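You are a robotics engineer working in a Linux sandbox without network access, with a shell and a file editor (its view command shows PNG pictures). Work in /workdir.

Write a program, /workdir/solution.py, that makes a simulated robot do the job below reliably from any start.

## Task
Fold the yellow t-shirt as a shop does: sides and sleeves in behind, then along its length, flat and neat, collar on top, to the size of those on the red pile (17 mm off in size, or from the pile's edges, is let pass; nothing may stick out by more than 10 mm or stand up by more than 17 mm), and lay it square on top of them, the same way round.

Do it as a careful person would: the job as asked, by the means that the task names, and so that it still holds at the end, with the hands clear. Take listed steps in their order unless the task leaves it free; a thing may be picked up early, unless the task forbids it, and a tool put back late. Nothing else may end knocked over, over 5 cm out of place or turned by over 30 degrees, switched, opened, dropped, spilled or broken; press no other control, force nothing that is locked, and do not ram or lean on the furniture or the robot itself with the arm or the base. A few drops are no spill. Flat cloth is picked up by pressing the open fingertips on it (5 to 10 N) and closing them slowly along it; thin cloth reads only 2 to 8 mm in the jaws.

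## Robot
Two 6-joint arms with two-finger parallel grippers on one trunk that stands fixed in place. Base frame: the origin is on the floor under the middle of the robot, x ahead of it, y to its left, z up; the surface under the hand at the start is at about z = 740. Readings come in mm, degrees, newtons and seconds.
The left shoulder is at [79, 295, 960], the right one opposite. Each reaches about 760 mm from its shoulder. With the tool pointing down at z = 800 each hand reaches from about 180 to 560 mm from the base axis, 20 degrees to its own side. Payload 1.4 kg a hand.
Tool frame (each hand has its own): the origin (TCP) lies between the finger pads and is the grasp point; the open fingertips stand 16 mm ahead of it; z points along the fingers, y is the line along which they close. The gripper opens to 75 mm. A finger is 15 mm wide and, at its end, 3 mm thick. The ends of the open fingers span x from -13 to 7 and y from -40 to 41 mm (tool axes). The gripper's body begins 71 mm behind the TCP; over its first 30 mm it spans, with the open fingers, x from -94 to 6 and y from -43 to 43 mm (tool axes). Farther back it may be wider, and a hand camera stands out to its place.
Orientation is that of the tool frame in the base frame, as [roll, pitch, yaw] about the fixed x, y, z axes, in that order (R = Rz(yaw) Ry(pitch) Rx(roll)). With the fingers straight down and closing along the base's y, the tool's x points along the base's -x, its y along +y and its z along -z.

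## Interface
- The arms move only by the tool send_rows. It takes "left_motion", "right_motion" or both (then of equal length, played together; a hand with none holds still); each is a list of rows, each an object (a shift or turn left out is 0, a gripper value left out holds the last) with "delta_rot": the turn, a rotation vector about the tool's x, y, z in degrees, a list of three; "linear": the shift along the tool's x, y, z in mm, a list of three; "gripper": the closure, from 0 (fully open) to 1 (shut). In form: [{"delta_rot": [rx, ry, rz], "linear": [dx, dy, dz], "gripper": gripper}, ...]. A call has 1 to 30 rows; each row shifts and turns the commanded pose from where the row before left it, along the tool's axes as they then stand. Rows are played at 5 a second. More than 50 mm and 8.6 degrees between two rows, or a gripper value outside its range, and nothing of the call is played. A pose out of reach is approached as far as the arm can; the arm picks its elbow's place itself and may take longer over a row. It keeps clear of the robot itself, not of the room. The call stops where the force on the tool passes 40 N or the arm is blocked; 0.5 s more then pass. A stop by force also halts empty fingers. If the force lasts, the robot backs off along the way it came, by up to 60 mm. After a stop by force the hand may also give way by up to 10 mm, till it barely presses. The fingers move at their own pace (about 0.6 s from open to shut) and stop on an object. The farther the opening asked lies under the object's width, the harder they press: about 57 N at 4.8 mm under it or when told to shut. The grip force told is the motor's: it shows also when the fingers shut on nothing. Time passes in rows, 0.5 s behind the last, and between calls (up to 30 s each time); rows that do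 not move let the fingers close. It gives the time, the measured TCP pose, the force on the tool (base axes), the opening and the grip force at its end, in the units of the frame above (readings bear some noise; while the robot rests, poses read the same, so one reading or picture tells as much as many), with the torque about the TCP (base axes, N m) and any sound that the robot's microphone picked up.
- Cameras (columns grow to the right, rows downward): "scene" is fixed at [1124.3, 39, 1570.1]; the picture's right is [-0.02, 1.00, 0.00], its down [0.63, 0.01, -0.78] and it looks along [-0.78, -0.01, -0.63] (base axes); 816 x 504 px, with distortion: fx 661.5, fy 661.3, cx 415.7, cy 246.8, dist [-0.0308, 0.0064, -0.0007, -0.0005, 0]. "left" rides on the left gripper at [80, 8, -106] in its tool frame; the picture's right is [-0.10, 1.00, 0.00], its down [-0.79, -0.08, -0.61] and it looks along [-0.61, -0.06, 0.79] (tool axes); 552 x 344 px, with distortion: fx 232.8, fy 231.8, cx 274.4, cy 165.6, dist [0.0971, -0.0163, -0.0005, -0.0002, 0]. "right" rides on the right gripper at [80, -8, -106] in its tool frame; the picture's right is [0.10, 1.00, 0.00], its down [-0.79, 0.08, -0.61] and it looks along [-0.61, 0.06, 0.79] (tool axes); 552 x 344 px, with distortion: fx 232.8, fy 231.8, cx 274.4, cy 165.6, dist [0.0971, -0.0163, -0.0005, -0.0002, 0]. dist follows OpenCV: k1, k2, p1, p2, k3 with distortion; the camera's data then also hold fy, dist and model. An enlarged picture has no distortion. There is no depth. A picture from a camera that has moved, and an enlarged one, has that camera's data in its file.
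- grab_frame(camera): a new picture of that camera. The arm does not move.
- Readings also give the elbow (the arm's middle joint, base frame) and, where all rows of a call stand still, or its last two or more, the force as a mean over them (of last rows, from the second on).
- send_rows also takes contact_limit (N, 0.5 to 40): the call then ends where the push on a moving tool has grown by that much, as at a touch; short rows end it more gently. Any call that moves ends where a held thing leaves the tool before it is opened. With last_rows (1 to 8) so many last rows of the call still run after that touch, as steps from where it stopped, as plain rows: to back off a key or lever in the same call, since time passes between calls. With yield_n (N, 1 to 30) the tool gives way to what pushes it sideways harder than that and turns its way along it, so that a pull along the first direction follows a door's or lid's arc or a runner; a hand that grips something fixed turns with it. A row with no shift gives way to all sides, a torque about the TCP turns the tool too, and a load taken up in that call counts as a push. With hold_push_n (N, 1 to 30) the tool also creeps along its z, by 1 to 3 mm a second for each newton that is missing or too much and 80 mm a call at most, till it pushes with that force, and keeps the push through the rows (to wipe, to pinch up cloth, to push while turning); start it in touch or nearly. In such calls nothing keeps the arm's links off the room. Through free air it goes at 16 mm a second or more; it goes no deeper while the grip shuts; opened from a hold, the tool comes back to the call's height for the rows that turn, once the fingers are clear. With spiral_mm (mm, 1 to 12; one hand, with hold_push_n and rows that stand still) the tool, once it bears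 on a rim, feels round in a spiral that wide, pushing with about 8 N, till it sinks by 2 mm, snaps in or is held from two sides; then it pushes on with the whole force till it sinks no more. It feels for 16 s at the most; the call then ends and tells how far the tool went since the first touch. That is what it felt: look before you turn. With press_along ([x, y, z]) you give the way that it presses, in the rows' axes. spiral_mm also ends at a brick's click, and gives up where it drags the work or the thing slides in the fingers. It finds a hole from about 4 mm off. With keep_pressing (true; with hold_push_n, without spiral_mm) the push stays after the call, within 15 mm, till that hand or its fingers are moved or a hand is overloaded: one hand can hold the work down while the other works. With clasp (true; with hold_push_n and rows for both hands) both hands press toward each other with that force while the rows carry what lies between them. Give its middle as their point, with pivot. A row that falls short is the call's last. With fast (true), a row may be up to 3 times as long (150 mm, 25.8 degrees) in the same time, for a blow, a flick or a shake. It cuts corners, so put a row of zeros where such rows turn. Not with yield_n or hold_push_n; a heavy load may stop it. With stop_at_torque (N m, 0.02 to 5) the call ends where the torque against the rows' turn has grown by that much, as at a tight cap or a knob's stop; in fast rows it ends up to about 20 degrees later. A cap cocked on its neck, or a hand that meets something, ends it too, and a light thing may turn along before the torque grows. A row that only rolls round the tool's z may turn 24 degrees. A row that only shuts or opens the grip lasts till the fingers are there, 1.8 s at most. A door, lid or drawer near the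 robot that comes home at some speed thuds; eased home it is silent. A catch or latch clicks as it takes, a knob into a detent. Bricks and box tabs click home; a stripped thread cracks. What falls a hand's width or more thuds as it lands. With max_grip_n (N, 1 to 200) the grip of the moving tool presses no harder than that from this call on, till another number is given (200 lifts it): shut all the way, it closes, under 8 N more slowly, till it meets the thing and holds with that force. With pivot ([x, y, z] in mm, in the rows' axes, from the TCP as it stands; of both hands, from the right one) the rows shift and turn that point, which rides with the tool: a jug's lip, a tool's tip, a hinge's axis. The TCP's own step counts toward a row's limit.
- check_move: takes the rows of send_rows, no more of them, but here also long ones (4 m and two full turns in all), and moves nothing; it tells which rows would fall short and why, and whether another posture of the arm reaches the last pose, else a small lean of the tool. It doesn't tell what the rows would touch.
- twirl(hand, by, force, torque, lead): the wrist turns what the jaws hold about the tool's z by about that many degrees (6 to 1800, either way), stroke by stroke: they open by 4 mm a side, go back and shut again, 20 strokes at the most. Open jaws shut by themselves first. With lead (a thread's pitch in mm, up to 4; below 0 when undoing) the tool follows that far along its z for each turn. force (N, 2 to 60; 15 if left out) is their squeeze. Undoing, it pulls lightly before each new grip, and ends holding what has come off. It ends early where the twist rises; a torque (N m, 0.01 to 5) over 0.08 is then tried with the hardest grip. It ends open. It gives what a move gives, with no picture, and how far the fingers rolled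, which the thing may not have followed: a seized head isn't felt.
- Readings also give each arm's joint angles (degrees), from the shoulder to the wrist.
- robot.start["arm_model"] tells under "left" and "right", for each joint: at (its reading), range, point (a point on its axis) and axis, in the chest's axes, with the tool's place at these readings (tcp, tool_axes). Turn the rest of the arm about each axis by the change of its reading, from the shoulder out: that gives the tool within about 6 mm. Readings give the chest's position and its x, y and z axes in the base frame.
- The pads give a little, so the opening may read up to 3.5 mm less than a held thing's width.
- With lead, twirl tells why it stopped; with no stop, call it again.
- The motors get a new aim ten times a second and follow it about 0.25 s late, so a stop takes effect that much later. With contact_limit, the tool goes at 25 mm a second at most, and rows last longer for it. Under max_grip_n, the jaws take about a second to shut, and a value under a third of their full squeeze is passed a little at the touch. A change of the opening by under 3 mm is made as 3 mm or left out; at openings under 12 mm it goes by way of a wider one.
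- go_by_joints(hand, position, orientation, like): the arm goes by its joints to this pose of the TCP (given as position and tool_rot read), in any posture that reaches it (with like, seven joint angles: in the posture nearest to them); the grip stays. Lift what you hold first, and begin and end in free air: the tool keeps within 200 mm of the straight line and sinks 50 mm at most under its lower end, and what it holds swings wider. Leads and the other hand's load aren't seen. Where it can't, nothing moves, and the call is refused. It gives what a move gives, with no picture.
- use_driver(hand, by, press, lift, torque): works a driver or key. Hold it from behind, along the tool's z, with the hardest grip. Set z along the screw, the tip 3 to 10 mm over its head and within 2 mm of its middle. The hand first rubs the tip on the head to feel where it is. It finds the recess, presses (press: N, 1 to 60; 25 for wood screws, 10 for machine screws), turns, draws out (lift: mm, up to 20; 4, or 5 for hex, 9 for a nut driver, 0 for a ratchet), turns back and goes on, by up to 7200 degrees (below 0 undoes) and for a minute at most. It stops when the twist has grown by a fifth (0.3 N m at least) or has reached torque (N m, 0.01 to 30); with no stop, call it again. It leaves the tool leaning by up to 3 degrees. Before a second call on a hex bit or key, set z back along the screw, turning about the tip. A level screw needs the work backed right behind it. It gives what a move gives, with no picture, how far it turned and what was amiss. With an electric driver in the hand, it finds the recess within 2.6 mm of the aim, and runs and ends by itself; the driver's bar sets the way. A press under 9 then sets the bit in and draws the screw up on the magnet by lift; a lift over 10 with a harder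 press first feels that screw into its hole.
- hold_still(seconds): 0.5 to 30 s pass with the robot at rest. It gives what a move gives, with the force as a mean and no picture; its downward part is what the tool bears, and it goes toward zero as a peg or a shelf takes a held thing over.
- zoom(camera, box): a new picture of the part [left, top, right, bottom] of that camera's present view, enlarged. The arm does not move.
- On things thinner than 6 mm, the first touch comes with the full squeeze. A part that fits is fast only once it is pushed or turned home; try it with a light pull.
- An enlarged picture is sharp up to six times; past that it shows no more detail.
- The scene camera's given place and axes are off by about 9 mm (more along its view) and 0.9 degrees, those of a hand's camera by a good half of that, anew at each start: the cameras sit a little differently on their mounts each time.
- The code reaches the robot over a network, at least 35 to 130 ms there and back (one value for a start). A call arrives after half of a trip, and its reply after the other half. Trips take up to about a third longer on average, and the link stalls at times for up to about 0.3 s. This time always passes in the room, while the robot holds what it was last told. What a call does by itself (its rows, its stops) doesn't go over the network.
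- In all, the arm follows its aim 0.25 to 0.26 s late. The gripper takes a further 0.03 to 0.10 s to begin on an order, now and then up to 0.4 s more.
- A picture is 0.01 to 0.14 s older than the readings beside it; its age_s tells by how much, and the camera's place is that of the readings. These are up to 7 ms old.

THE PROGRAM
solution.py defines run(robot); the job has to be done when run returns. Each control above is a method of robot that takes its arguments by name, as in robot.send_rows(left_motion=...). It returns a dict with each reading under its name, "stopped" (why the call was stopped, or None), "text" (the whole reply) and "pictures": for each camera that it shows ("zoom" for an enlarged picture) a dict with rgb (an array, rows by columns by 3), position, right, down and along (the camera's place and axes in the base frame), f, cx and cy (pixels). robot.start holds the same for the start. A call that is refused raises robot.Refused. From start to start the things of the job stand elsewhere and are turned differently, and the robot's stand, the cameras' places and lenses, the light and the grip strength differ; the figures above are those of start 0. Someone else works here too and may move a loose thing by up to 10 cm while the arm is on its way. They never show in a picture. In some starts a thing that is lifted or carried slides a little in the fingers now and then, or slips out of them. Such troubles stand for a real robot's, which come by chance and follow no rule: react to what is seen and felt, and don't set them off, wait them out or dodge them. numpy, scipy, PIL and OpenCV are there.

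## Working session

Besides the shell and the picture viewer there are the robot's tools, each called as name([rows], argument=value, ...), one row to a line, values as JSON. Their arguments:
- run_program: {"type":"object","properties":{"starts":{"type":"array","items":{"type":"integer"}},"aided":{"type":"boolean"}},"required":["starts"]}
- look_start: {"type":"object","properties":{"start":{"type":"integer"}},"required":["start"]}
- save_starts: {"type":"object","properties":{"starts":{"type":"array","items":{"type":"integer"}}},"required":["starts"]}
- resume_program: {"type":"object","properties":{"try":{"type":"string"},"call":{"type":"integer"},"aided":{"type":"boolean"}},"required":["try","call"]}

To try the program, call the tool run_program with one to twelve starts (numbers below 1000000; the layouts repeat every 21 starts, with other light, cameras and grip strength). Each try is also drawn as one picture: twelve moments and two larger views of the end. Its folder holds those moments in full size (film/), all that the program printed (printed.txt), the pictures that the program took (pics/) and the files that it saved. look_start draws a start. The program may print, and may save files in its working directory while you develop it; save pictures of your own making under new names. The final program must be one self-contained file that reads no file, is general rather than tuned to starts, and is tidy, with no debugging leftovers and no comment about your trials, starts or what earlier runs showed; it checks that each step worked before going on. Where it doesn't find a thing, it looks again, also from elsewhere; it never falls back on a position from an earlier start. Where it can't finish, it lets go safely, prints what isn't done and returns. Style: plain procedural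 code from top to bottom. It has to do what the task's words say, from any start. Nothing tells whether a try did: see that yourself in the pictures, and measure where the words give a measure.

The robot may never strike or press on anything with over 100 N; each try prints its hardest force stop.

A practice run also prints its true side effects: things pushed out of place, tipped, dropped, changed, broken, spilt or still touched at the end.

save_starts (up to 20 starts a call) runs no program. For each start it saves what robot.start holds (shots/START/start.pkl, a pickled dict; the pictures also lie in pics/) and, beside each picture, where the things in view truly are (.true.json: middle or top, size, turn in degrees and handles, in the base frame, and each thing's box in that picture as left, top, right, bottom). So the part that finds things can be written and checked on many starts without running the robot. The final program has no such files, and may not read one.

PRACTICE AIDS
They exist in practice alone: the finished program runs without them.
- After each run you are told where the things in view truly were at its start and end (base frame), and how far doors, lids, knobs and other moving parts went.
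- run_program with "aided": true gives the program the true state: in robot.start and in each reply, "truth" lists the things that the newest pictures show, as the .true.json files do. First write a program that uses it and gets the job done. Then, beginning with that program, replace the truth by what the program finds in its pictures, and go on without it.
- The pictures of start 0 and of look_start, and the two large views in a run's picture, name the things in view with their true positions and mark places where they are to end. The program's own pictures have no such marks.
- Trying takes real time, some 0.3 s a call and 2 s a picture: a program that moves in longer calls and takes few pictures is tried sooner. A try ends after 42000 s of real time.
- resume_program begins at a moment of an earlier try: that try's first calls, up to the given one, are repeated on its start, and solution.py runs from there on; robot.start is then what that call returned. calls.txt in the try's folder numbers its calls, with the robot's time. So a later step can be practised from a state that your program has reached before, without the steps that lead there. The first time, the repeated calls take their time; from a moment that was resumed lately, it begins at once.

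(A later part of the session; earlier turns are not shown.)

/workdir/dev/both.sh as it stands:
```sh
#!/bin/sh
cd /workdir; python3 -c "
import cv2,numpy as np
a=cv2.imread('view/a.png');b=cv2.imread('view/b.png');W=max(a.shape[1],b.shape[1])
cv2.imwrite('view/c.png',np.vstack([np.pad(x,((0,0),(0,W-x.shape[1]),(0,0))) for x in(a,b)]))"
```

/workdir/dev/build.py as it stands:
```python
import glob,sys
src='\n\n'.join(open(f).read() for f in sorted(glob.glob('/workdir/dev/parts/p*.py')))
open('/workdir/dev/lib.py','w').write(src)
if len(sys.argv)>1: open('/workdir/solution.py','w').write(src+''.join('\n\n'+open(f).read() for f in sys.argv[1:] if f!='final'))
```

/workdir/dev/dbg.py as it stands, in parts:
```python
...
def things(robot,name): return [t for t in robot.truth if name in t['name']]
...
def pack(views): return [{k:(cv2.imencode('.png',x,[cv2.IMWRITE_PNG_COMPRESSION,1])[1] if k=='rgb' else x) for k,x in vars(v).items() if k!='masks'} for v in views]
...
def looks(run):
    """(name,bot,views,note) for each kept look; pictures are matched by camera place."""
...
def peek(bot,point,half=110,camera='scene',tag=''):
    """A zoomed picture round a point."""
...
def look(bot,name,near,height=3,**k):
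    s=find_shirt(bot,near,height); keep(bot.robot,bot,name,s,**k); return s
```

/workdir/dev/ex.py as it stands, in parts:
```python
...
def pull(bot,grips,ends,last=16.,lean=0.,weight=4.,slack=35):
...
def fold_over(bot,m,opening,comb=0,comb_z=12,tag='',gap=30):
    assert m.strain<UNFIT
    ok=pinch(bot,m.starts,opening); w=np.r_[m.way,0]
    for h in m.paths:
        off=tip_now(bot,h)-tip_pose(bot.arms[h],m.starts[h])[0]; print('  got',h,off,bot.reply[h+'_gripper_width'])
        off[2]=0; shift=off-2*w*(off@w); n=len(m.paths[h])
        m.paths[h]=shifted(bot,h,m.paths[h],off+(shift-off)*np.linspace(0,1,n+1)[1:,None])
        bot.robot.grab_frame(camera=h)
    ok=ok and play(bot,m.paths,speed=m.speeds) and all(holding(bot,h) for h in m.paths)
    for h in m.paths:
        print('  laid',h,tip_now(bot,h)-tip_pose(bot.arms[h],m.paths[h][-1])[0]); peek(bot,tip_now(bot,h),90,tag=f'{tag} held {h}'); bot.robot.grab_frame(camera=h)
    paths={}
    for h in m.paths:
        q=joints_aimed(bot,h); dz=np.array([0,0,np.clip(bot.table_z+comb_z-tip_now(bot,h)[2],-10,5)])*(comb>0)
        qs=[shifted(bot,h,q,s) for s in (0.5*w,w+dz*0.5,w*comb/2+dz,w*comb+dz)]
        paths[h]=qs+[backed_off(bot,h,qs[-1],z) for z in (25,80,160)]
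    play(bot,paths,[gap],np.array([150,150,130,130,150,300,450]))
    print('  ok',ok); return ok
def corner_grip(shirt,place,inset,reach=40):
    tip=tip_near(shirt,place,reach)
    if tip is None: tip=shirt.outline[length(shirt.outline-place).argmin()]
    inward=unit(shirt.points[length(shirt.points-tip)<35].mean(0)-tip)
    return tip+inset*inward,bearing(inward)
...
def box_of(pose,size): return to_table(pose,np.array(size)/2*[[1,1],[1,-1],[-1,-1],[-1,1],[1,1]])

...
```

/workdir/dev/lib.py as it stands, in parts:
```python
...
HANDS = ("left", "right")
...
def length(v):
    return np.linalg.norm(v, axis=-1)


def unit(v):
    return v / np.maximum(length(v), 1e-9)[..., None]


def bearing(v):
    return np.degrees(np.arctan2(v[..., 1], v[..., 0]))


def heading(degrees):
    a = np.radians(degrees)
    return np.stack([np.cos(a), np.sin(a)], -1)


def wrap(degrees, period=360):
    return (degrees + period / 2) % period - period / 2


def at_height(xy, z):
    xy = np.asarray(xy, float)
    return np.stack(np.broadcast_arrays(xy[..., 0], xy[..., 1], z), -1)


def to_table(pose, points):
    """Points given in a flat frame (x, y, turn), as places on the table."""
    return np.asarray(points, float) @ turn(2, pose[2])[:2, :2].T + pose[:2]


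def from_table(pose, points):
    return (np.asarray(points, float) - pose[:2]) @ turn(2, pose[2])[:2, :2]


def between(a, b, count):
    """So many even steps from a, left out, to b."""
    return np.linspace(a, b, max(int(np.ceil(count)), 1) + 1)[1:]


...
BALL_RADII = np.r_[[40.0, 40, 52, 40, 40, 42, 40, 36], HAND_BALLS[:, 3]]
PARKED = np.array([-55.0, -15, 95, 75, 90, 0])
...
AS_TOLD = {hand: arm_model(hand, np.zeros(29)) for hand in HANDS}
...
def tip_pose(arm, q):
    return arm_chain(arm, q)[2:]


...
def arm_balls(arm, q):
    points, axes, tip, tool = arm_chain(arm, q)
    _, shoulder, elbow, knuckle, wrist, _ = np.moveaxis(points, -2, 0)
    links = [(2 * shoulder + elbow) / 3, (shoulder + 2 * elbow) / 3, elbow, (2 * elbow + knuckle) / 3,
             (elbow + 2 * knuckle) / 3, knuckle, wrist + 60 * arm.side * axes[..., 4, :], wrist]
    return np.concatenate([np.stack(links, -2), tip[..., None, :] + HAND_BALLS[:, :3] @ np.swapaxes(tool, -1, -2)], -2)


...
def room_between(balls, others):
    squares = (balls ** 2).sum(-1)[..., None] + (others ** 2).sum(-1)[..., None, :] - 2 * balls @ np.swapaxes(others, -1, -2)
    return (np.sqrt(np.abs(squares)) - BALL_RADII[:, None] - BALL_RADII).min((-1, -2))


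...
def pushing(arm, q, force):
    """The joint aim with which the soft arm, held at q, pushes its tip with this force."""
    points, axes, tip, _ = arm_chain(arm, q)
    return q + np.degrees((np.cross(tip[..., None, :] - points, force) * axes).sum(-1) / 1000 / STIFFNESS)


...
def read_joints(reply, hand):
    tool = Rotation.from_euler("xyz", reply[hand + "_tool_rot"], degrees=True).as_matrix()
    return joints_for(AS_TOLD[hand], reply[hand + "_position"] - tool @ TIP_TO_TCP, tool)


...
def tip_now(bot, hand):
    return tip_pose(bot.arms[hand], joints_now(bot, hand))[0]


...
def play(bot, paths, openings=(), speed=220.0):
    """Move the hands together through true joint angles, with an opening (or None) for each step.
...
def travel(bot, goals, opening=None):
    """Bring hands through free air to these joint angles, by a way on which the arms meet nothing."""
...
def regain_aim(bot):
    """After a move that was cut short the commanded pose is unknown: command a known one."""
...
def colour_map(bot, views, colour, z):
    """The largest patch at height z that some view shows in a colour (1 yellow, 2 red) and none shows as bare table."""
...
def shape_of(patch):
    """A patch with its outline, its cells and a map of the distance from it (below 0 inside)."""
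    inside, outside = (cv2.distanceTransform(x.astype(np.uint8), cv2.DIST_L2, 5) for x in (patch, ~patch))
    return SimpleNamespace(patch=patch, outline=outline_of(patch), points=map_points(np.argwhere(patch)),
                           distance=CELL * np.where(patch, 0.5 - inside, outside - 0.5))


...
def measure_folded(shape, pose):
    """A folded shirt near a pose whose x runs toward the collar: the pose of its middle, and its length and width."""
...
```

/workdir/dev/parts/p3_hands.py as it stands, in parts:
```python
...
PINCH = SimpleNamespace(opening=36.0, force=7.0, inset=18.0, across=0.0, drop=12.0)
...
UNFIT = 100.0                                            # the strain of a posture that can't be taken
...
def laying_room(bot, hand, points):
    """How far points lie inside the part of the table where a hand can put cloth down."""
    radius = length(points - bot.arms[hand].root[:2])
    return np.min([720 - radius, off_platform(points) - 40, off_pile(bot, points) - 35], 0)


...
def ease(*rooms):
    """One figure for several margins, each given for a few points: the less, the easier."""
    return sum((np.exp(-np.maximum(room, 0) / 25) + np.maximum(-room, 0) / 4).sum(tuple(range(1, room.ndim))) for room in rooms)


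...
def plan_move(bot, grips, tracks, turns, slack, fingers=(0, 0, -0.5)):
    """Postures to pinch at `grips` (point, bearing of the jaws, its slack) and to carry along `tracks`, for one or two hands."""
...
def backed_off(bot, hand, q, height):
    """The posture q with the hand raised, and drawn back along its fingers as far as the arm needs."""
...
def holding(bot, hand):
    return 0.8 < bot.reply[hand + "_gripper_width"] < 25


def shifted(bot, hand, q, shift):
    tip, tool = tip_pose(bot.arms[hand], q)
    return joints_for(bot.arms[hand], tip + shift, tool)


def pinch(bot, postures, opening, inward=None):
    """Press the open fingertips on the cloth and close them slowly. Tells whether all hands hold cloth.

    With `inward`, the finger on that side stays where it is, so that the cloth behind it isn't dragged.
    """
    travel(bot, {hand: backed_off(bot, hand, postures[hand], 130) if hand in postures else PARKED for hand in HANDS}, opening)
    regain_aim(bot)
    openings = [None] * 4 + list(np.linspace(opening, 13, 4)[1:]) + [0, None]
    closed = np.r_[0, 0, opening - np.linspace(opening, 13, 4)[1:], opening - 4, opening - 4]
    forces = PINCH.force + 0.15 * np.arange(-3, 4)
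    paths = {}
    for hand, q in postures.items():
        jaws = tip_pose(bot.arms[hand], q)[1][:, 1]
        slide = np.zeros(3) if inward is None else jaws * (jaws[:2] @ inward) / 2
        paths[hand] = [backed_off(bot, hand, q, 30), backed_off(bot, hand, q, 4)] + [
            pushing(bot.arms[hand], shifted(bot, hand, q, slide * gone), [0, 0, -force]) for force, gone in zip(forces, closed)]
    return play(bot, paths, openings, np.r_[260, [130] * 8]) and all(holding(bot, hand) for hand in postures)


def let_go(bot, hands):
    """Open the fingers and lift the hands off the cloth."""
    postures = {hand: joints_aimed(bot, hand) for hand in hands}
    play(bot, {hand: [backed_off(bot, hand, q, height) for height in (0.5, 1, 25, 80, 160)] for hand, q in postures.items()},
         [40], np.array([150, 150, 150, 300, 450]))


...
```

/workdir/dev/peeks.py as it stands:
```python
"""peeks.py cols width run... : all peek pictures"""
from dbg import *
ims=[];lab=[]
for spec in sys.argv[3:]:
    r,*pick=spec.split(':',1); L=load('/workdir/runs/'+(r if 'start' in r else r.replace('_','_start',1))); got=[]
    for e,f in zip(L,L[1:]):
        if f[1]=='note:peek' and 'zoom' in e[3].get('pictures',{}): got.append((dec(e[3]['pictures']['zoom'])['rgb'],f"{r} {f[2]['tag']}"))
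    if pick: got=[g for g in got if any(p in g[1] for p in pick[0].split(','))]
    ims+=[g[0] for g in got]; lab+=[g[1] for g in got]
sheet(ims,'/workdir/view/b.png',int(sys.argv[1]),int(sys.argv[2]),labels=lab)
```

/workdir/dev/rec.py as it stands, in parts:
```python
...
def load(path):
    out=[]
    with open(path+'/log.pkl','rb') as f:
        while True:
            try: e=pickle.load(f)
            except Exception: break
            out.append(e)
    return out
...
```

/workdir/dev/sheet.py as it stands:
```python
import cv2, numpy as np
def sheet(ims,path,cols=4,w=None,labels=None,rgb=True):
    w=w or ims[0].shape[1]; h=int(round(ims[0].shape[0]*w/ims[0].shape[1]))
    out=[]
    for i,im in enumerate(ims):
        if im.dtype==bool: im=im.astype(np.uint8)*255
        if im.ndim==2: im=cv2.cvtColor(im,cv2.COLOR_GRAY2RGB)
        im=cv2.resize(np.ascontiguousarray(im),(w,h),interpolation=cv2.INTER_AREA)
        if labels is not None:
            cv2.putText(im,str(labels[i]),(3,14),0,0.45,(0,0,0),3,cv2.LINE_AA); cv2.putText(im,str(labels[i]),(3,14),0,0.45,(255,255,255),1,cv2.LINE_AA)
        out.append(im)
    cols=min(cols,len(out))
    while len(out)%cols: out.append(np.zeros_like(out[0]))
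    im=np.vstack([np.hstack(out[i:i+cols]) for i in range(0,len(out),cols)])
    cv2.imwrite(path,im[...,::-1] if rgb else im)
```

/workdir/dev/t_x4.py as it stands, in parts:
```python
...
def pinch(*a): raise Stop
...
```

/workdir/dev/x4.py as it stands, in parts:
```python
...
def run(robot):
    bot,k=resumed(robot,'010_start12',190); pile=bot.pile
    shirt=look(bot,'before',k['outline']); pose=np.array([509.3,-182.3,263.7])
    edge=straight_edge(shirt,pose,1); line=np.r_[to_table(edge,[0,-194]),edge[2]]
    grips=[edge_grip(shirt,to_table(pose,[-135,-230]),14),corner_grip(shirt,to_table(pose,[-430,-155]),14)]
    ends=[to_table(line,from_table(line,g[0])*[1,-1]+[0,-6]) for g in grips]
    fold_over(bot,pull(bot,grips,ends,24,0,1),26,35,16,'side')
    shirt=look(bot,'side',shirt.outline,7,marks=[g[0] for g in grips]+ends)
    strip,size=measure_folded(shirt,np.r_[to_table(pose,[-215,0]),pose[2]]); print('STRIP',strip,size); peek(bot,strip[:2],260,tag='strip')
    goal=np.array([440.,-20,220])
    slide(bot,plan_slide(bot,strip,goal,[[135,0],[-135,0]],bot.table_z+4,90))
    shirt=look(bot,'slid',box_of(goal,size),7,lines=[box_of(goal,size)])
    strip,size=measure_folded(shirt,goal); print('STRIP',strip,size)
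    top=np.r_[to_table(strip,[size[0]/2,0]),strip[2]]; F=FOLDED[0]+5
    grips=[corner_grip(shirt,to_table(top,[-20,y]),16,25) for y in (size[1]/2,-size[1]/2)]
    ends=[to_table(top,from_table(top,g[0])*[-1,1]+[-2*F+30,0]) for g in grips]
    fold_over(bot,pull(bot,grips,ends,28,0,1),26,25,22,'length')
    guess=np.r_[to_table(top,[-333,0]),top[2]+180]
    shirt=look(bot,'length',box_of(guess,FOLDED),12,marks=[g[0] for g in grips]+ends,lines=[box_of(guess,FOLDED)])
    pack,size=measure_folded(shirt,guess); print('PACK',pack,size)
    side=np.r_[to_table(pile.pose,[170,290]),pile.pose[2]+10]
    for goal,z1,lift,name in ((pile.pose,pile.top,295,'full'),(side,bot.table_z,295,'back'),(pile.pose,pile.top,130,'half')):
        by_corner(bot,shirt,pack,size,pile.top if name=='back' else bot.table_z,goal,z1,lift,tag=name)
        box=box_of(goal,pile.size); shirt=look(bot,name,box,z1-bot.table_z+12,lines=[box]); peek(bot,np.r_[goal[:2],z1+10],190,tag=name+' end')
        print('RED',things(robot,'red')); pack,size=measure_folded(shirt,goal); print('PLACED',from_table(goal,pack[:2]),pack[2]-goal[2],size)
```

View /workdir/view/c.png

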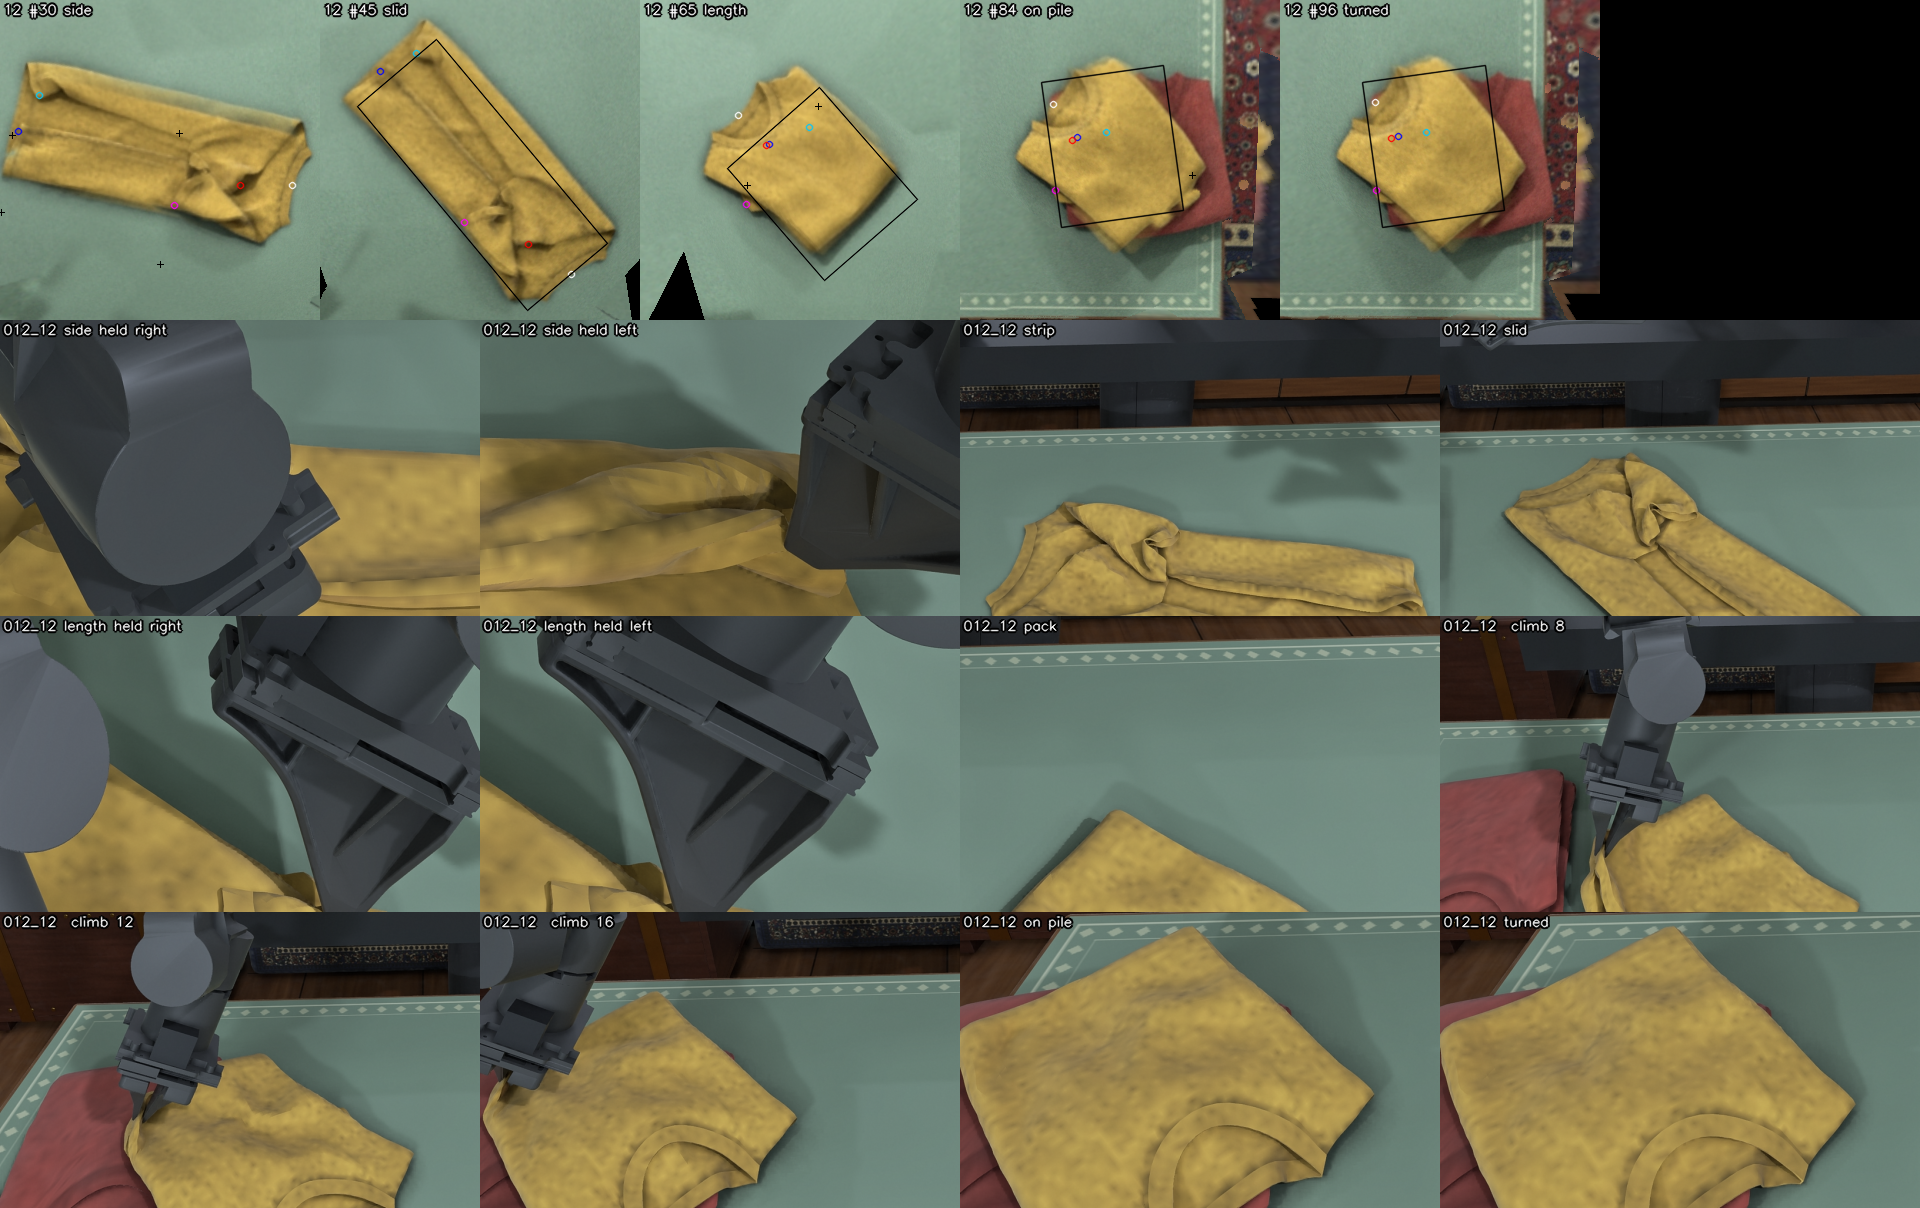

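```bash
cd /workdir/dev; python3 - <<'E'
s=open('parts/p3_hands.py').read()
a=s.index('def pinch(bot'); b=s.index('def let_go')
s=s[:a]+'''def pinch(bot, postures, opening):
    """Press the open fingertips on the cloth and close them slowly. Tells whether all hands hold cloth.

    A hand that gets nothing tries again with its jaws wider.
    """
    travel(bot, {hand: backed_off(bot, hand, postures[hand], 130) if hand in postures else PARKED for hand in HANDS}, opening)
    regain_aim(bot)
    empty = list(postures)
    for width in opening + np.array([0, 10, 22]):
        paths = {hand: [backed_off(bot, hand, postures[hand], height) for height in (30, 4)]
                 + [pushing(bot.arms[hand], postures[hand], [0, 0, -force]) for force in PINCH.force + 0.15 * np.arange(-3, 4)]
                 for hand in empty}
        if not play(bot, paths, [width, None, None, None, *between(width, 13, 3), 0], np.r_[260, [130] * 8]):
            return False
        empty = [hand for hand in empty if not holding(bot, hand)]
        if not empty:
            return True
    return False


'''+s[b:]
open('parts/p3_hands.py','w').write(s)
E
python3 build.py
cat >> ex.py <<'E'

def truth_line(bot,tag):
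    print('  ',tag,[(t['centre'],t.get('yaw') or (t['top_z'],round(float(bearing(np.array(t['neck'])-t['centre'])),1))) for t in bot.robot.truth])
def plan_drag(bot,shirt,pack,size,goal,lift,trail=195.):
    grip,jaws=corner_grip(shirt,to_table(pack,size/2*[-1,-1]),20,30); end=to_table(goal,from_table(pack,grip))
    first=bearing(grip-pack[:2]); last=first+wrap(goal[2]-pack[2]); end=end-8*heading(last)
    r,a=(x.ravel() for x in np.meshgrid(np.arange(240,441,20.),np.arange(-60,61,2.)))
    via=end-r[:,None]*heading(last+a); P=np.concatenate([np.linspace(grip+0*via,via,8),between(via,end+0*via,14)]); H=[first+0*r]
    for step in np.diff(P,axis=0): H.append(H[-1]+np.degrees(length(step)/trail*np.sin(np.radians(bearing(step)-H[-1]))))
    H=np.array(H); h='right'
    cost=(wrap(H[-1]-last)/1.5)**2+(a/12)**2+ease(laying_room(bot,h,via)+0*r)+length(via-grip)/300+np.abs(wrap(bearing(via-grip)-first))/60
    i=cost.argmin(); P,H=P[:,i],H[:,i]; print('  via',via[i],r[i],a[i],'headings',H[[0,7,14,-1]],last)
    togo=np.r_[np.cumsum(length(np.diff(P,axis=0))[::-1])[::-1],0]
    x=lift**2/(lift+130); d=np.r_[np.linspace(togo[0]-10,x+15,11),[(k*lift)**2/(k*lift+130) for k in (0.95,0.7,0.4,0)]]
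    z=np.r_[np.interp(d[:11],[x+15,160,300,380],[bot.pile.top+lift,bot.pile.top+0.7*lift,bot.pile.top+30,bot.table_z+45]),bot.pile.top+14+(lift-14)*np.array([0.95,0.7,0.4,0])]; z[0]=bot.table_z+25
    f=lambda v:np.interp(-d,-togo,v); track=np.c_[f(P[:,0]),f(P[:,1]),z]; print(track)
    m=plan_move(bot,{h:(grip,jaws,25)},{h:track},f(H)-first,8); m.headings=f(H); m.end=end; return m
def drag(bot,m,tag):
    h,=m.paths; print('  drag strain',m.strain); assert m.strain<UNFIT
    assert pinch(bot,m.starts,36); off=tip_now(bot,h)-tip_pose(bot.arms[h],m.starts[h])[0]; print('  got',off,bot.reply[h+'_gripper_width']); bot.robot.grab_frame(camera=h)
    path=shifted(bot,h,m.paths[h],off*[1,1,0]); n=len(path); cuts=[0,6,9,11,n]
    for a,b in zip(cuts,cuts[1:]):
        play(bot,{h:path[a:b]},speed=260); t=tip_now(bot,h); peek(bot,np.r_[t[:2]-100*heading(m.headings[b-1]),790],230,tag=f'{tag} {b}'); bot.robot.grab_frame(camera=h)
        truth_line(bot,f'{b} tip {t} model {m.headings[b-1]:.0f}')
    print('  laid',tip_now(bot,h)-tip_pose(bot.arms[h],path[-1])[0],bot.reply[h+'_gripper_width'])
    let_go(bot,m.paths)
def relay(bot,shirt,pack,size,goal,lift,tag):
    grip,jaws=corner_grip(shirt,to_table(pack,size/2*[-1,-1]),20,30); end=to_table(goal,from_table(pack,grip)); way=unit(end-goal[:2]); end=end-8*way
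    z=lift*np.array([0.15,0.45,0.75,1]); out=unit(grip-pack[:2]); h='right'; swing=wrap(goal[2]-pack[2])
    up=at_height(grip-out*(z**2/(z+90))[:,None],bot.pile.top+z+8); z=lift*np.array([1,0.85,0.65,0.45,0.3,0.15,0])
    down=at_height(end-way*(z**2/(z+130))[:,None],bot.pile.top+14+z*(lift-14)/lift)
    m=plan_move(bot,{h:(grip,jaws,25)},{h:np.vstack([up,down])},swing*np.r_[0,0,0.3,0.7,np.ones(7)],8); print('  relay',m.strain); assert m.strain<UNFIT
    m.starts[h]=shifted(bot,h,m.starts[h],[0,0,bot.pile.top-bot.table_z])
    assert pinch(bot,m.starts,36); off=tip_now(bot,h)-tip_pose(bot.arms[h],m.starts[h])[0]; print('  got',off,bot.reply[h+'_gripper_width'])
    path=shifted(bot,h,m.paths[h],off*[1,1,0])
    for a,b in ((0,5),(5,11)):
        play(bot,{h:path[a:b]},speed=260); t=tip_now(bot,h); peek(bot,np.r_[t[:2]-60*way,(t[2]+790)/2],280,tag=f'{tag} {b}'); truth_line(bot,f'{b} tip {t}')
    let_go(bot,m.paths)
E
sed -i 's/ok=pinch(bot,m.starts,opening); w=np.r_\[m.way,0\]/assert pinch(bot,m.starts,opening); ok=True; w=np.r_[m.way,0]/' ex.py
python3 - <<'E'
s=open('/workdir/dev/x4.py').read()
s=s[:s.index("    side=np.r_[to_table(pile.pose")].replace("pull(bot,grips,ends,28,0,1),26,25,22","pull(bot,grips,ends,28,0,1),32,25,22")+'''    box=box_of(pile.pose,pile.size); goal=pile.pose
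    for lift in (90,160,290):
        if lift==90: drag(bot,plan_drag(bot,shirt,pack,size,goal,lift),'drag')
        else: relay(bot,shirt,pack,size,goal,lift,f'lift{lift}')
        shirt=look(bot,f'lift {lift}',box,54,lines=[box]); peek(bot,np.r_[goal[:2],pile.top+10],190,tag=f'{lift} end')
        print('RED',things(robot,'red')); pack,size=measure_folded(shirt,goal); print('PLACED',from_table(goal,pack[:2]),pack[2]-goal[2],size)
'''
open('/workdir/dev/x5.py','w').write(s)
E
cat t_x4.py; cat > t_x5.py <<'E'
from ex import *
for name,bot,views,k in looks('012_start12'):
    print(name)
    if name=='length':
        shirt=shape_of(colour_map(bot,views,1,bot.table_z+12)); pack,size=measure_folded(shirt,np.array([600,68,49.]))
        m=plan_drag(bot,shirt,pack,size,bot.pile.pose,90); print(m.strain,m.paths['right'])
E
./py t_x5.py
```

```text
import ex
from ex import *
from t_feas import fake,blob
bot=fake(12); pile=bot.pile
class Stop(Exception): pass
def pinch(*a): raise Stop
ex.pinch=pinch
top=np.r_[to_table(np.array([440.,-20,220]),[215,0]),220]
g=[(to_table(top,[-32,y]),220.+45*np.sign(y)) for y in (80,-80)]; pull(bot,g,[to_table(top,[-392,y]) for y in(80,-80)],28,0,1)
side=np.r_[to_table(pile.pose,[170,290]),pile.pose[2]+10]; pack=np.r_[to_table(top,[-333,0]),40]
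for goal,z1,lift,name in ((pile.pose,pile.top,295,'full'),(side,bot.table_z,295,'back'),(pile.pose,pile.top,130,'half')):
    try: by_corner(bot,blob(box_of(pack,FOLDED)),pack,FOLDED,pile.top if name=='back' else 740,goal,z1,lift)
    except Stop: pass
    except AssertionError: print('unfit')
    pack=goal
before
side
slid
length
  via [ 729.2 -257.9] 420.0 -10.0 headings [ -96.8  -65.5 -116.2 -137.9] -138.07551179927
[[ 591.1  -66.1  764.5]
 [ 626.4 -115.2  784.5]
 [ 661.7 -164.2  784.5]
 [ 697.  -213.3  784.5]
 [ 724.5 -260.8  784.5]
 [ 673.2 -292.8  793.2]
 [ 621.9 -324.8  812.8]
 [ 570.6 -356.7  827.1]
 [ 519.3 -388.7  841.3]
 [ 468.  -420.7  856.2]
 [ 416.7 -452.6  871.3]
 [ 401.5 -462.1  867.5]
 [ 390.1 -469.2  848.5]
 [ 379.3 -475.9  825.7]
 [ 372.7 -480.   795.3]]
0.5672097730661557 [[ 23.2  53.4  77.6  16.4  88.8  10.5]
 [ 18.3  49.9  83.1   6.9  89.5   0.1]
 [ 14.1  52.4  80.9   3.3  90.5 -13.3]
 [  9.8  58.1  70.6   8.1  91.2 -23.6]
 [  5.3  67.6  49.9  22.6  91.6 -23.9]
 [  3.6  59.7  59.6  28.6  96.6 -15.5]
 [  3.4  50.7  71.4  30.6 107.9  -5.5]
 [  0.9  40.2  86.9  27.2 113.2   4. ]
 [ -3.2  29.8 100.1  24.6 114.    8.1]
 [ -8.2  20.5 110.   24.5 114.6   9.3]
 [-14.2  12.  117.1  26.2 115.2  10.3]
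 [-16.3  10.5 119.8  25.1 115.4  10.7]
 [-17.9  11.2 123.8  20.5 115.5  10.9]
 [-19.5  13.  127.8  14.8 115.6  11.1]
 [-20.6  17.  131.4   7.2 115.7  11.2]]
on pile
turned
```

```bash
cd /workdir; cp dev/x5.py solution.py
```

```text
(no output)
```

resume_program(try="010_start12", call=190, aided=true)

```text
start 12: the program ran to its end; ended at 262 s after 43 calls; force stops 0; side effects: child tee is still touched; picture: runs/014_start12/film.png
truly, at the start (base frame, mm): yellow t-shirt middle [482.0, -128.0, 772.0], its own corners (two of the hem, then the upper outer ends) [[419.0, -145.0, 741.0], [457.0, -141.0, 741.0], [537.0, -208.0, 741.0], [408.0, -70.0, 741.0]], the middle of its top edge [578.0, -111.0, 741.0], 23% lying open; folded red t-shirt middle [466.0, -403.0, 771.0], turned -81.0 degrees; folded red t-shirt middle [466.0, -394.0, 750.0], turned -84.0 degrees
truly, at the end (base frame, mm): yellow t-shirt middle [434.0, -31.0, 747.0], its own corners (two of the hem, then the upper outer ends) [[572.0, 133.0, 752.0], [610.0, 77.0, 746.0], [325.0, -94.0, 750.0], [373.0, -71.0, 759.0]], the middle of its top edge [291.0, -162.0, 742.0], 53% lying open; folded red t-shirt middle [466.0, -394.0, 750.0], turned -84.0 degrees; folded red t-shirt middle [466.0, -403.0, 771.0], turned -81.0 degrees
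```

```bash
cd /workdir; grep -v '^  #' runs/014_start12/printed.txt | cut -c1-330 | tail -n +8; dev/py dev/peeks.py 4 480 014_12; dev/py dev/show.py 014 k=1: cols=6 size=480 res=1.5; dev/both.sh
```

```text
  laid left [-0.   0.5  2.3]
  ok True
LOOK side area 77492 {'name': 'yellow t-shirt', 'centre': [533.0, 22.0, 748.0], 'corners': [[595.0, -176.0, 746.0], [646.0, 239.0, 753.0], [476.0, 260.0, 742.0], [419.0, -151.0, 745.0]], 'top_z': 783.0, 'own_corners': [[534.0, 235.0, 751.0], [602.0, 214.0, 746.0], [491.0, -95.0, 753.0], [521.0, -46.0, 761.0]], 'lies_open': 0.52,
STRIP [536.4  30.5 261.7] [430.4 182. ]
  slide strain 1.0394643472246012
  slid right [-1.  -0.4 -0.3] way [-0.2 -1.   0. ] twist 0.4800467727466924 [0.3, -0.5, 3.8]
  slid left [-4.5  0.9 -3. ] way [-0.2 -1.   0. ] twist -0.2559188320141533 [-3.9, 2.1, 4.5]
LOOK slid area 77308 {'name': 'yellow t-shirt', 'centre': [437.0, -26.0, 748.0], 'corners': [[356.0, -220.0, 747.0], [662.0, 73.0, 754.0], [543.0, 195.0, 742.0], [237.0, -87.0, 744.0]], 'top_z': 780.0, 'own_corners': [[575.0, 138.0, 752.0], [614.0, 82.0, 746.0], [330.0, -90.0, 750.0], [378.0, -67.0, 759.0]], 'lies_open': 0.53, '
STRIP [446.6 -20.3 222. ] [435.6 180. ]
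  plan right strain 2.0 [ 359.4 -203.8  740.7] jaws 50 -> [629.6  39.4 767.5] back lean -45 side -7
  plan left strain 2.0 [257.8 -91.6 740.7] jaws -45 -> [528.8 152.2 767.5] back lean 11 side -22
Traceback (most recent call last):
  File "/workdir/dev/dbg.py", line 82, in run
    try: f(Rec(robot))
         ~^^^^^^^^^^^^
  File "solution.py", line 21, in run
    fold_over(bot,pull(bot,grips,ends,28,0,1),32,25,22,'length')
    ~~~~~~~~~^^^^^^^^^^^^^^^^^^^^^^^^^^^^^^^^^^^^^^^^^^^^^^^^^^^
  File "/workdir/dev/ex.py", line 14, in fold_over
    assert pinch(bot,m.starts,opening); ok=True; w=np.r_[m.way,0]
           ~~~~~^^^^^^^^^^^^^^^^^^^^^^
AssertionError
cpu 4.150233206 00:25:31
                                                                                                                                                                                                                                                                                                                                          
```

View /workdir/view/c.png

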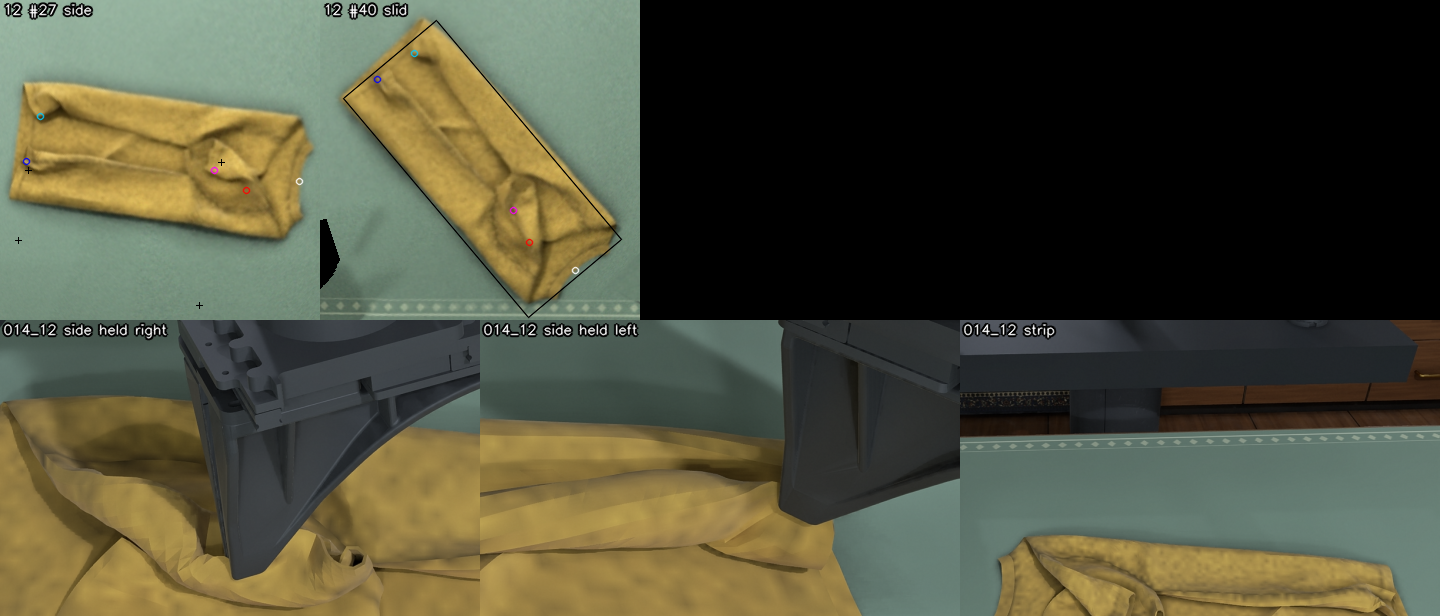

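```bash
cd /workdir; grep '^  #4' runs/014_start12/printed.txt | cut -c1-330; cat > dev/v.py <<'E'
from dbg import *
L=load('/workdir/runs/014_start12')
for n,name,k,d in L[-3:]:
    print(n,name,d.get('text','')[:900]); print([ (np.round(r['linear'],1),r.get('gripper')) for r in k.get('left_motion',[])])
E
dev/py dev/v.py; ls runs/014_start12/film
```

```text
  #41 send_rows t=258.3 real=6/456 L [255.6, -100.1, 894.6] F[-3.4, 7.0, -1.9] w32.3 R [361.7, -198.8, 892.3] F[2.8, 1.1, 0.2] w32.1 
  #42 send_rows t=260.9 real=34/490 L [257.0, -104.7, 763.7] F[2.8, -5.3, 6.6] w0.0 R [356.6, -192.5, 763.9] F[-0.1, 0.9, 7.8] w3.8 
  #43 send_rows t=262.2 real=20/511 L [251.6, -93.7, 768.1] F[0.4, -1.3, 0.3] w41.6 R [356.5, -192.5, 763.9] F[-0.3, 1.3, 8.2] w3.8  left hand out of reach, approached as far as the arm can: row 1 (row 1: the arm would meet the other arm; short by 22.0 mm and 1.0 degrees)
41 send_rows time_s: 258.3
left_position: [255.6, -100.1, 894.6]
left_tool_rot: [179.6, 10.9, 85.8]
left_force: [-3.4, 7.0, -1.9]
left_ft_torque: [-0.07, 0.03, 0.03]
left_gripper_width: 32.3
left_grip_force: 0.0
left_joint angles: [64.8, 40.4, 0.0, 68.4, 61.4, 85.0, -28.9]
left_elbow: [141.0, 127.0, 1161.0]
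right_position: [361.7, -198.8, 892.3]
right_tool_rot: [176.1, 13.5, -179.5]
right_force: [2.8, 1.1, 0.2]
right_ft_torque: [-0.01, 0.07, -0.02]
right_gripper_width: 32.1
right_grip_force: 0.1
right_joint angles: [16.4, 9.5, 0.0, 113.9, 42.6, 89.9, 15.5]
right_elbow: [120.8, -282.0, 1219.9]
left joints allow a turn about the tool's z of: [90.0, -10.0]
right joints allow a turn about the tool's z of: [100.0, -10.0]
chest position: [-0.1, 0.1, 960.1]
chest axes: [[1.0, 0.0, 0.0], [0.0, 1.0, 0.0], [0.0, 0.0, 1.0]]
[(array([ 5.4, 11.9, 33.4]), 0.5733333333333333), (array([ 8.2, 10.5, 34. ]), None), (array([10.6,  8. , 34.3]), None), (array([12.5,  4.5, 34.4]), None), (array([13.4,  0.2, 34.2]), None), (array([13.1, -4.7, 33.8]), None), (array([11.5, -9.8, 33.1]), None), (array([  8.3, -14.8,  32.2]), None), (array([  3.8, -19.3,  31. ]), None), (array([ -2.1, -22.8,  29.5]), None), (array([ -9.2, -25. ,  27.6]), None), (array([-17. , -25.7,  25.5]), None)]
42 send_rows time_s: 260.9
left_position: [257.0, -104.7, 763.7]
left_tool_rot: [179.0, 11.7, 85.4]
left_force: [2.8, -5.3, 6.6]
left_ft_torque: [0.06, 0.0, 0.0]
left_gripper_width: 0.0
left_grip_force: 36.7
left_joint angles: [65.0, 49.9, 0.0, 82.7, 36.6, 85.1, -29.0]
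left_elbow: [153.9, 99.2, 1129.9]
right_position: [356.6, -192.5, 763.9]
right_tool_rot: [175.0, 13.7, -179.3]
right_force: [-0.1, 0.9, 7.8]
right_ft_torque: [0.0, 0.08, 0.03]
right_gripper_width: 3.8
right_grip_force: 17.8
right_joint angles: [17.2, 25.2, 0.0, 128.2, 12.1, 89.0, 16.0]
right_elbow: [186.0, -261.2, 1199.1]
left joints allow a turn about the tool's z of: [30.0, -10.0]
right joints allow a turn about the tool's z of: [100.0, -30.0]
chest position: [-0.2, 0.2, 960.1]
chest axes: [[1.0, 0.0, 0.0002], [0.0, 1.0, -0.0001], [-0.0002, 0.0001, 1.0]]
[(array([ 5.7,  0.7, 50.4]), 0.5733333333333333), (array([11.6, -2.7, 48.1]), None), (array([ 4.5, -0.5, 25.6]), None), (array([15.4, -7.9, 19.7]), None), (array([ 0.3, -0.2,  0.4]), None), (array([ 0.3, -0.2,  0.4]), 0.6577777777777778), (array([ 0.3, -0.2,  0.4]), 0.7422222222222221), (array([ 0.3, -0.2,  0.4]), 0.8266666666666667), (array([ 0.3, -0.2,  0.4]), 1.0), (array([ 0.3, -0.2,  0.4]), None)]
43 send_rows time_s: 262.2
left_position: [251.6, -93.7, 768.1]
left_tool_rot: [-179.5, 9.5, 85.8]
left_force: [0.4, -1.3, 0.3]
left_ft_torque: [0.0, -0.01, -0.01]
left_gripper_width: 41.6
left_grip_force: 0.1
left_joint angles: [64.9, 49.3, 0.0, 82.7, 40.0, 84.9, -29.0]
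left_elbow: [153.0, 100.8, 1132.0]
left hand out of reach, approached as far as the arm can: row 1 (row 1: the arm would meet the other arm; short by 22.0 mm and 1.0 degrees)
right_position: [356.5, -192.5, 763.9]
right_tool_rot: [175.0, 13.7, -179.2]
right_force: [-0.3, 1.3, 8.2]
right_ft_torque: [-0.02, 0.12, 0.0]
right_gripper_width: 3.8
right_grip_force: 17.2
right_joint angles: [17.2, 25.2, 0.0, 128.2, 12.1, 89.0, 16.0]
right_elbow: [186.0, -261.2, 1199.1]
left joints allow a turn about the tool's z of: [20.0, 0.0]
chest position: [-0.2, 0.2, 960.1]
chest axes: [[1.0, 0.0, 0.0001], [0.0, 1.0, -0.0001], [-0.0001, 0.0001, 1.0]]
[(array([-19.7,   7.8, -48.7]), 0.43999999999999995), (array([ 4.5, -0.5, 25.6]), None), (array([15.4, -7.9, 19.7]), None), (array([ 0.3, -0.2,  0.4]), None), (array([ 0.3, -0.2,  0.4]), 0.5688888888888888), (array([ 0.3, -0.2,  0.4]), 0.6977777777777778), (array([ 0.3, -0.2,  0.4]), 0.8266666666666667), (array([ 0.3, -0.2,  0.4]), 1.0), (array([ 0.3, -0.2,  0.4]), None)]
00_213s.png
01_219s.png
02_219s.png
03_231s.png
04_231s.png
05_231s.png
06_237s.png
07_237s.png
08_250s.png
09_251s.png
10_251s.png
11_262s.png
```

```bash
cd /workdir; cat dev/t_gap.py; cat > dev/v.py <<'E'
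from dbg import *
import glob
for r in sorted(glob.glob('/workdir/runs/0*')):
    try: L=load(r)
    except Exception: continue
    prev=None; row=[]
    for n,name,k,d in L:
        if name=='send_rows' and 'left_position' in d:
            q={h:read_joints(d,h) for h in HANDS}; B=[arm_balls(AS_TOLD[h],q[h]) for h in HANDS]; gap=room_between(*B)
            D=length(B[0][:,None]-B[1])-BALL_RADII[:,None]-BALL_RADII
            if 'meet' in d['text'] or gap<25: print(r[-11:],n,'gap %.0f'%gap,np.unravel_index(D.argmin(),D.shape),[l[-110:] for l in d['text'].split('\n') if 'meet' in l])
            for h in HANDS:
                g=[x.get('gripper') for x in k.get(h+'_motion',[])]
                if 1.0 in g: row.append('%.1f/%.0f'%(d[h+'_gripper_width'],d[h+'_grip_force']))
    print(r[-11:],*row)
E
dev/py dev/v.py | cut -c1-230
```

```text
from dbg import *
run=sys.argv[1]; L=load('/workdir/runs/'+run); bot=SimpleNamespace(**[e[2] for e in L if e[1]=='note:look'][0]['bot'])
aim={}
for n,name,k,d in L:
    if name=='go_by_joints': aim[k['hand']]=[np.array(k['position']),Rotation.from_euler('xyz',k['orientation'],degrees=True).as_matrix()]
    if name=='send_rows':
        for h in HANDS:
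            for r in k.get(h+'_motion',[]):
                if h in aim:
                    p,R=aim[h]; aim[h]=[p+R@r['linear'],R@twist(r['delta_rot'])]
                    if str(n) in sys.argv[2:]: print('     ',h,joints_for(AS_TOLD[h],aim[h][0]-aim[h][1]@TIP_TO_TCP,aim[h][1]),aim[h][0])
        if str(n) in sys.argv[2:]:
            q={h:as_true(bot.arms[h],read_joints(d,h)) for h in HANDS}; B={h:arm_balls(bot.arms[h],q[h]) for h in HANDS}
            print(n,'between',room_between(B['left'],B['right']),d['text'][:0])
            for h in HANDS: print('  ',h,'read',read_joints(d,h),d[h+'_joint angles'],d[h+'_position'],'floor gaps',B[h][:,2]-BALL_RADII-bot.table_z)
/006_start0
/006_start1
006_start11
006_start13
006_start14
006_start16
006_start17
006_start19
006_start20
/006_start3
/006_start4
/006_start5
/007_start1 1.9/52 2.4/56 3.0/17 3.7/13 2.9/10 3.4/19
007_start10 6.0/17 7.8/30
007_start12 5.7/9 3.8/8 0.0/40 2.7/52 4.8/34 2.7/52 2.7/51 2.7/52
007_start15 7.2/10 7.2/38
007_start18 3.5/55 3.5/55 5.2/55 3.8/21 2.8/7 3.5/55
/007_start2 4.0/18 4.7/18
/007_start4 4.3/50 3.2/51
/007_start5 112 gap 11 (np.int64(6), np.int64(13)) []
/007_start5 113 gap 14 (np.int64(6), np.int64(13)) []
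/007_start5 3.6/8 4.0/19 4.4/56 4.0/56 3.6/56 2.0/17
/007_start6 4.0/54 4.1/14
/007_start7 4.1/57 3.7/58
/007_start8 3.5/8 3.5/10
/007_start9 3.4/16 2.5/8
/008_start1 2.6/8 3.0/55 3.8/20 3.4/18 4.5/14 3.4/55
/009_start1 3.7/15 3.4/55 3.4/55 3.2/50 3.8/17 4.2/20
/010_start1 2.6/23 4.2/55 2.6/21 3.5/15 3.0/10 4.6/17 3.7/15 3.0/17 3.4/15 3.0/20 3.8/21 3.7/10 3.0/55 4.2/11 2.9/55 4.5/6 4.6/10
010_start10 7.0/6 3.5/11 3.2/51 3.0/55 4.5/17 3.0/22 3.8/19 2.2/59 4.5/14 3.0/7 3.5/17 3.0/11 3.2/60
010_start12 2.1/51 2.9/8 4.2/13 4.2/52 4.0/52 4.2/52 2.3/49 2.9/52 3.4/16 5.0/13 3.6/17 3.8/14 4.0/16 4.4/11 5.2/10
010_start15 4.9/14 3.5/26 3.2/13 3.5/18 6.4/45 2.6/13 5.2/15 3.8/19 4.3/16 3.8/15 3.5/10 2.9/12
010_start18 4.8/55 4.0/15 4.2/11 4.5/16 5.5/11 3.0/55 4.8/55 3.5/23 3.5/23 4.0/20 4.0/20 3.0/10 4.5/18
/010_start2 87 gap 10 (np.int64(6), np.int64(5)) []
/010_start2 88 gap 13 (np.int64(6), np.int64(5)) []
/010_start2 3.2/18 3.6/53 3.6/17 3.2/16 4.0/14 3.6/53 4.0/18 3.6/12 5.0/14 3.2/16 4.3/20 4.7/14 3.6/14 5.0/52
/010_start4 5.0/51 3.6/20 5.0/13 4.1/18 6.3/8 6.3/21 3.6/16 4.3/51 3.8/51 6.7/18 4.1/14 3.6/51 4.8/15 5.0/51
/010_start5 3.6/16 4.4/38 4.0/56 4.0/56 2.8/14 2.8/12 3.2/8 4.8/9 3.6/18 3.2/11 2.0/57 3.2/56
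/010_start6 4.5/54 3.4/54 3.8/54 6.5/25 2.7/10 3.1/21 5.2/9 4.5/16 3.1/10 4.7/33 4.1/20 3.1/36 3.6/54
/010_start7 131 gap 17 (np.int64(6), np.int64(4)) []
/010_start7 4.6/57 3.9/9 3.5/21 3.2/11 3.2/24 2.8/56 4.6/16 3.5/17 3.7/17 3.0/57
/010_start8 168 gap 11 (np.int64(6), np.int64(4)) []
/010_start8 169 gap 16 (np.int64(6), np.int64(4)) []
/010_start8 4.2/53 3.5/18 4.2/53 3.5/18 3.8/53 2.9/12 3.8/52 3.8/47 3.5/53 3.8/7 4.2/53 3.5/52 3.8/8 2.9/53 3.8/53
/010_start9 4.0/22 3.3/21 4.5/58 4.3/58 4.0/58 3.1/24 4.6/58 3.8/16 3.1/58 3.8/20
011_start12 2.9/5 2.1/52
012_start12 36 gap 19 (np.int64(7), np.int64(6)) ['ached as far as the arm can: row 4 (row 4: the arm would meet the other arm; short by 33.0 mm and 0.0 degrees)', 'ached as far as the arm can: row 4 (row 4: the arm would meet the
012_start12 1.9/52 3.8/6 3.6/10 3.1/52 6.1/27
013_start12 41 gap 24 (np.int64(13), np.int64(8)) []
013_start12 42 gap 21 (np.int64(13), np.int64(8)) []
013_start12 49 gap 25 (np.int64(6), np.int64(7)) []
013_start12 2.1/52 3.4/7 0.0/40 2.5/40 4.4/15 7.3/16 4.0/52
014_start12 41 gap 14 (np.int64(13), np.int64(8)) []
014_start12 42 gap 10 (np.int64(13), np.int64(8)) []
014_start12 43 gap 15 (np.int64(13), np.int64(8)) ['ached as far as the arm can: row 1 (row 1: the arm would meet the other arm; short by 22.0 mm and 1.0 degrees)']
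014_start12 2.1/52 3.1/6 0.0/37 3.8/18 41.6/0
```

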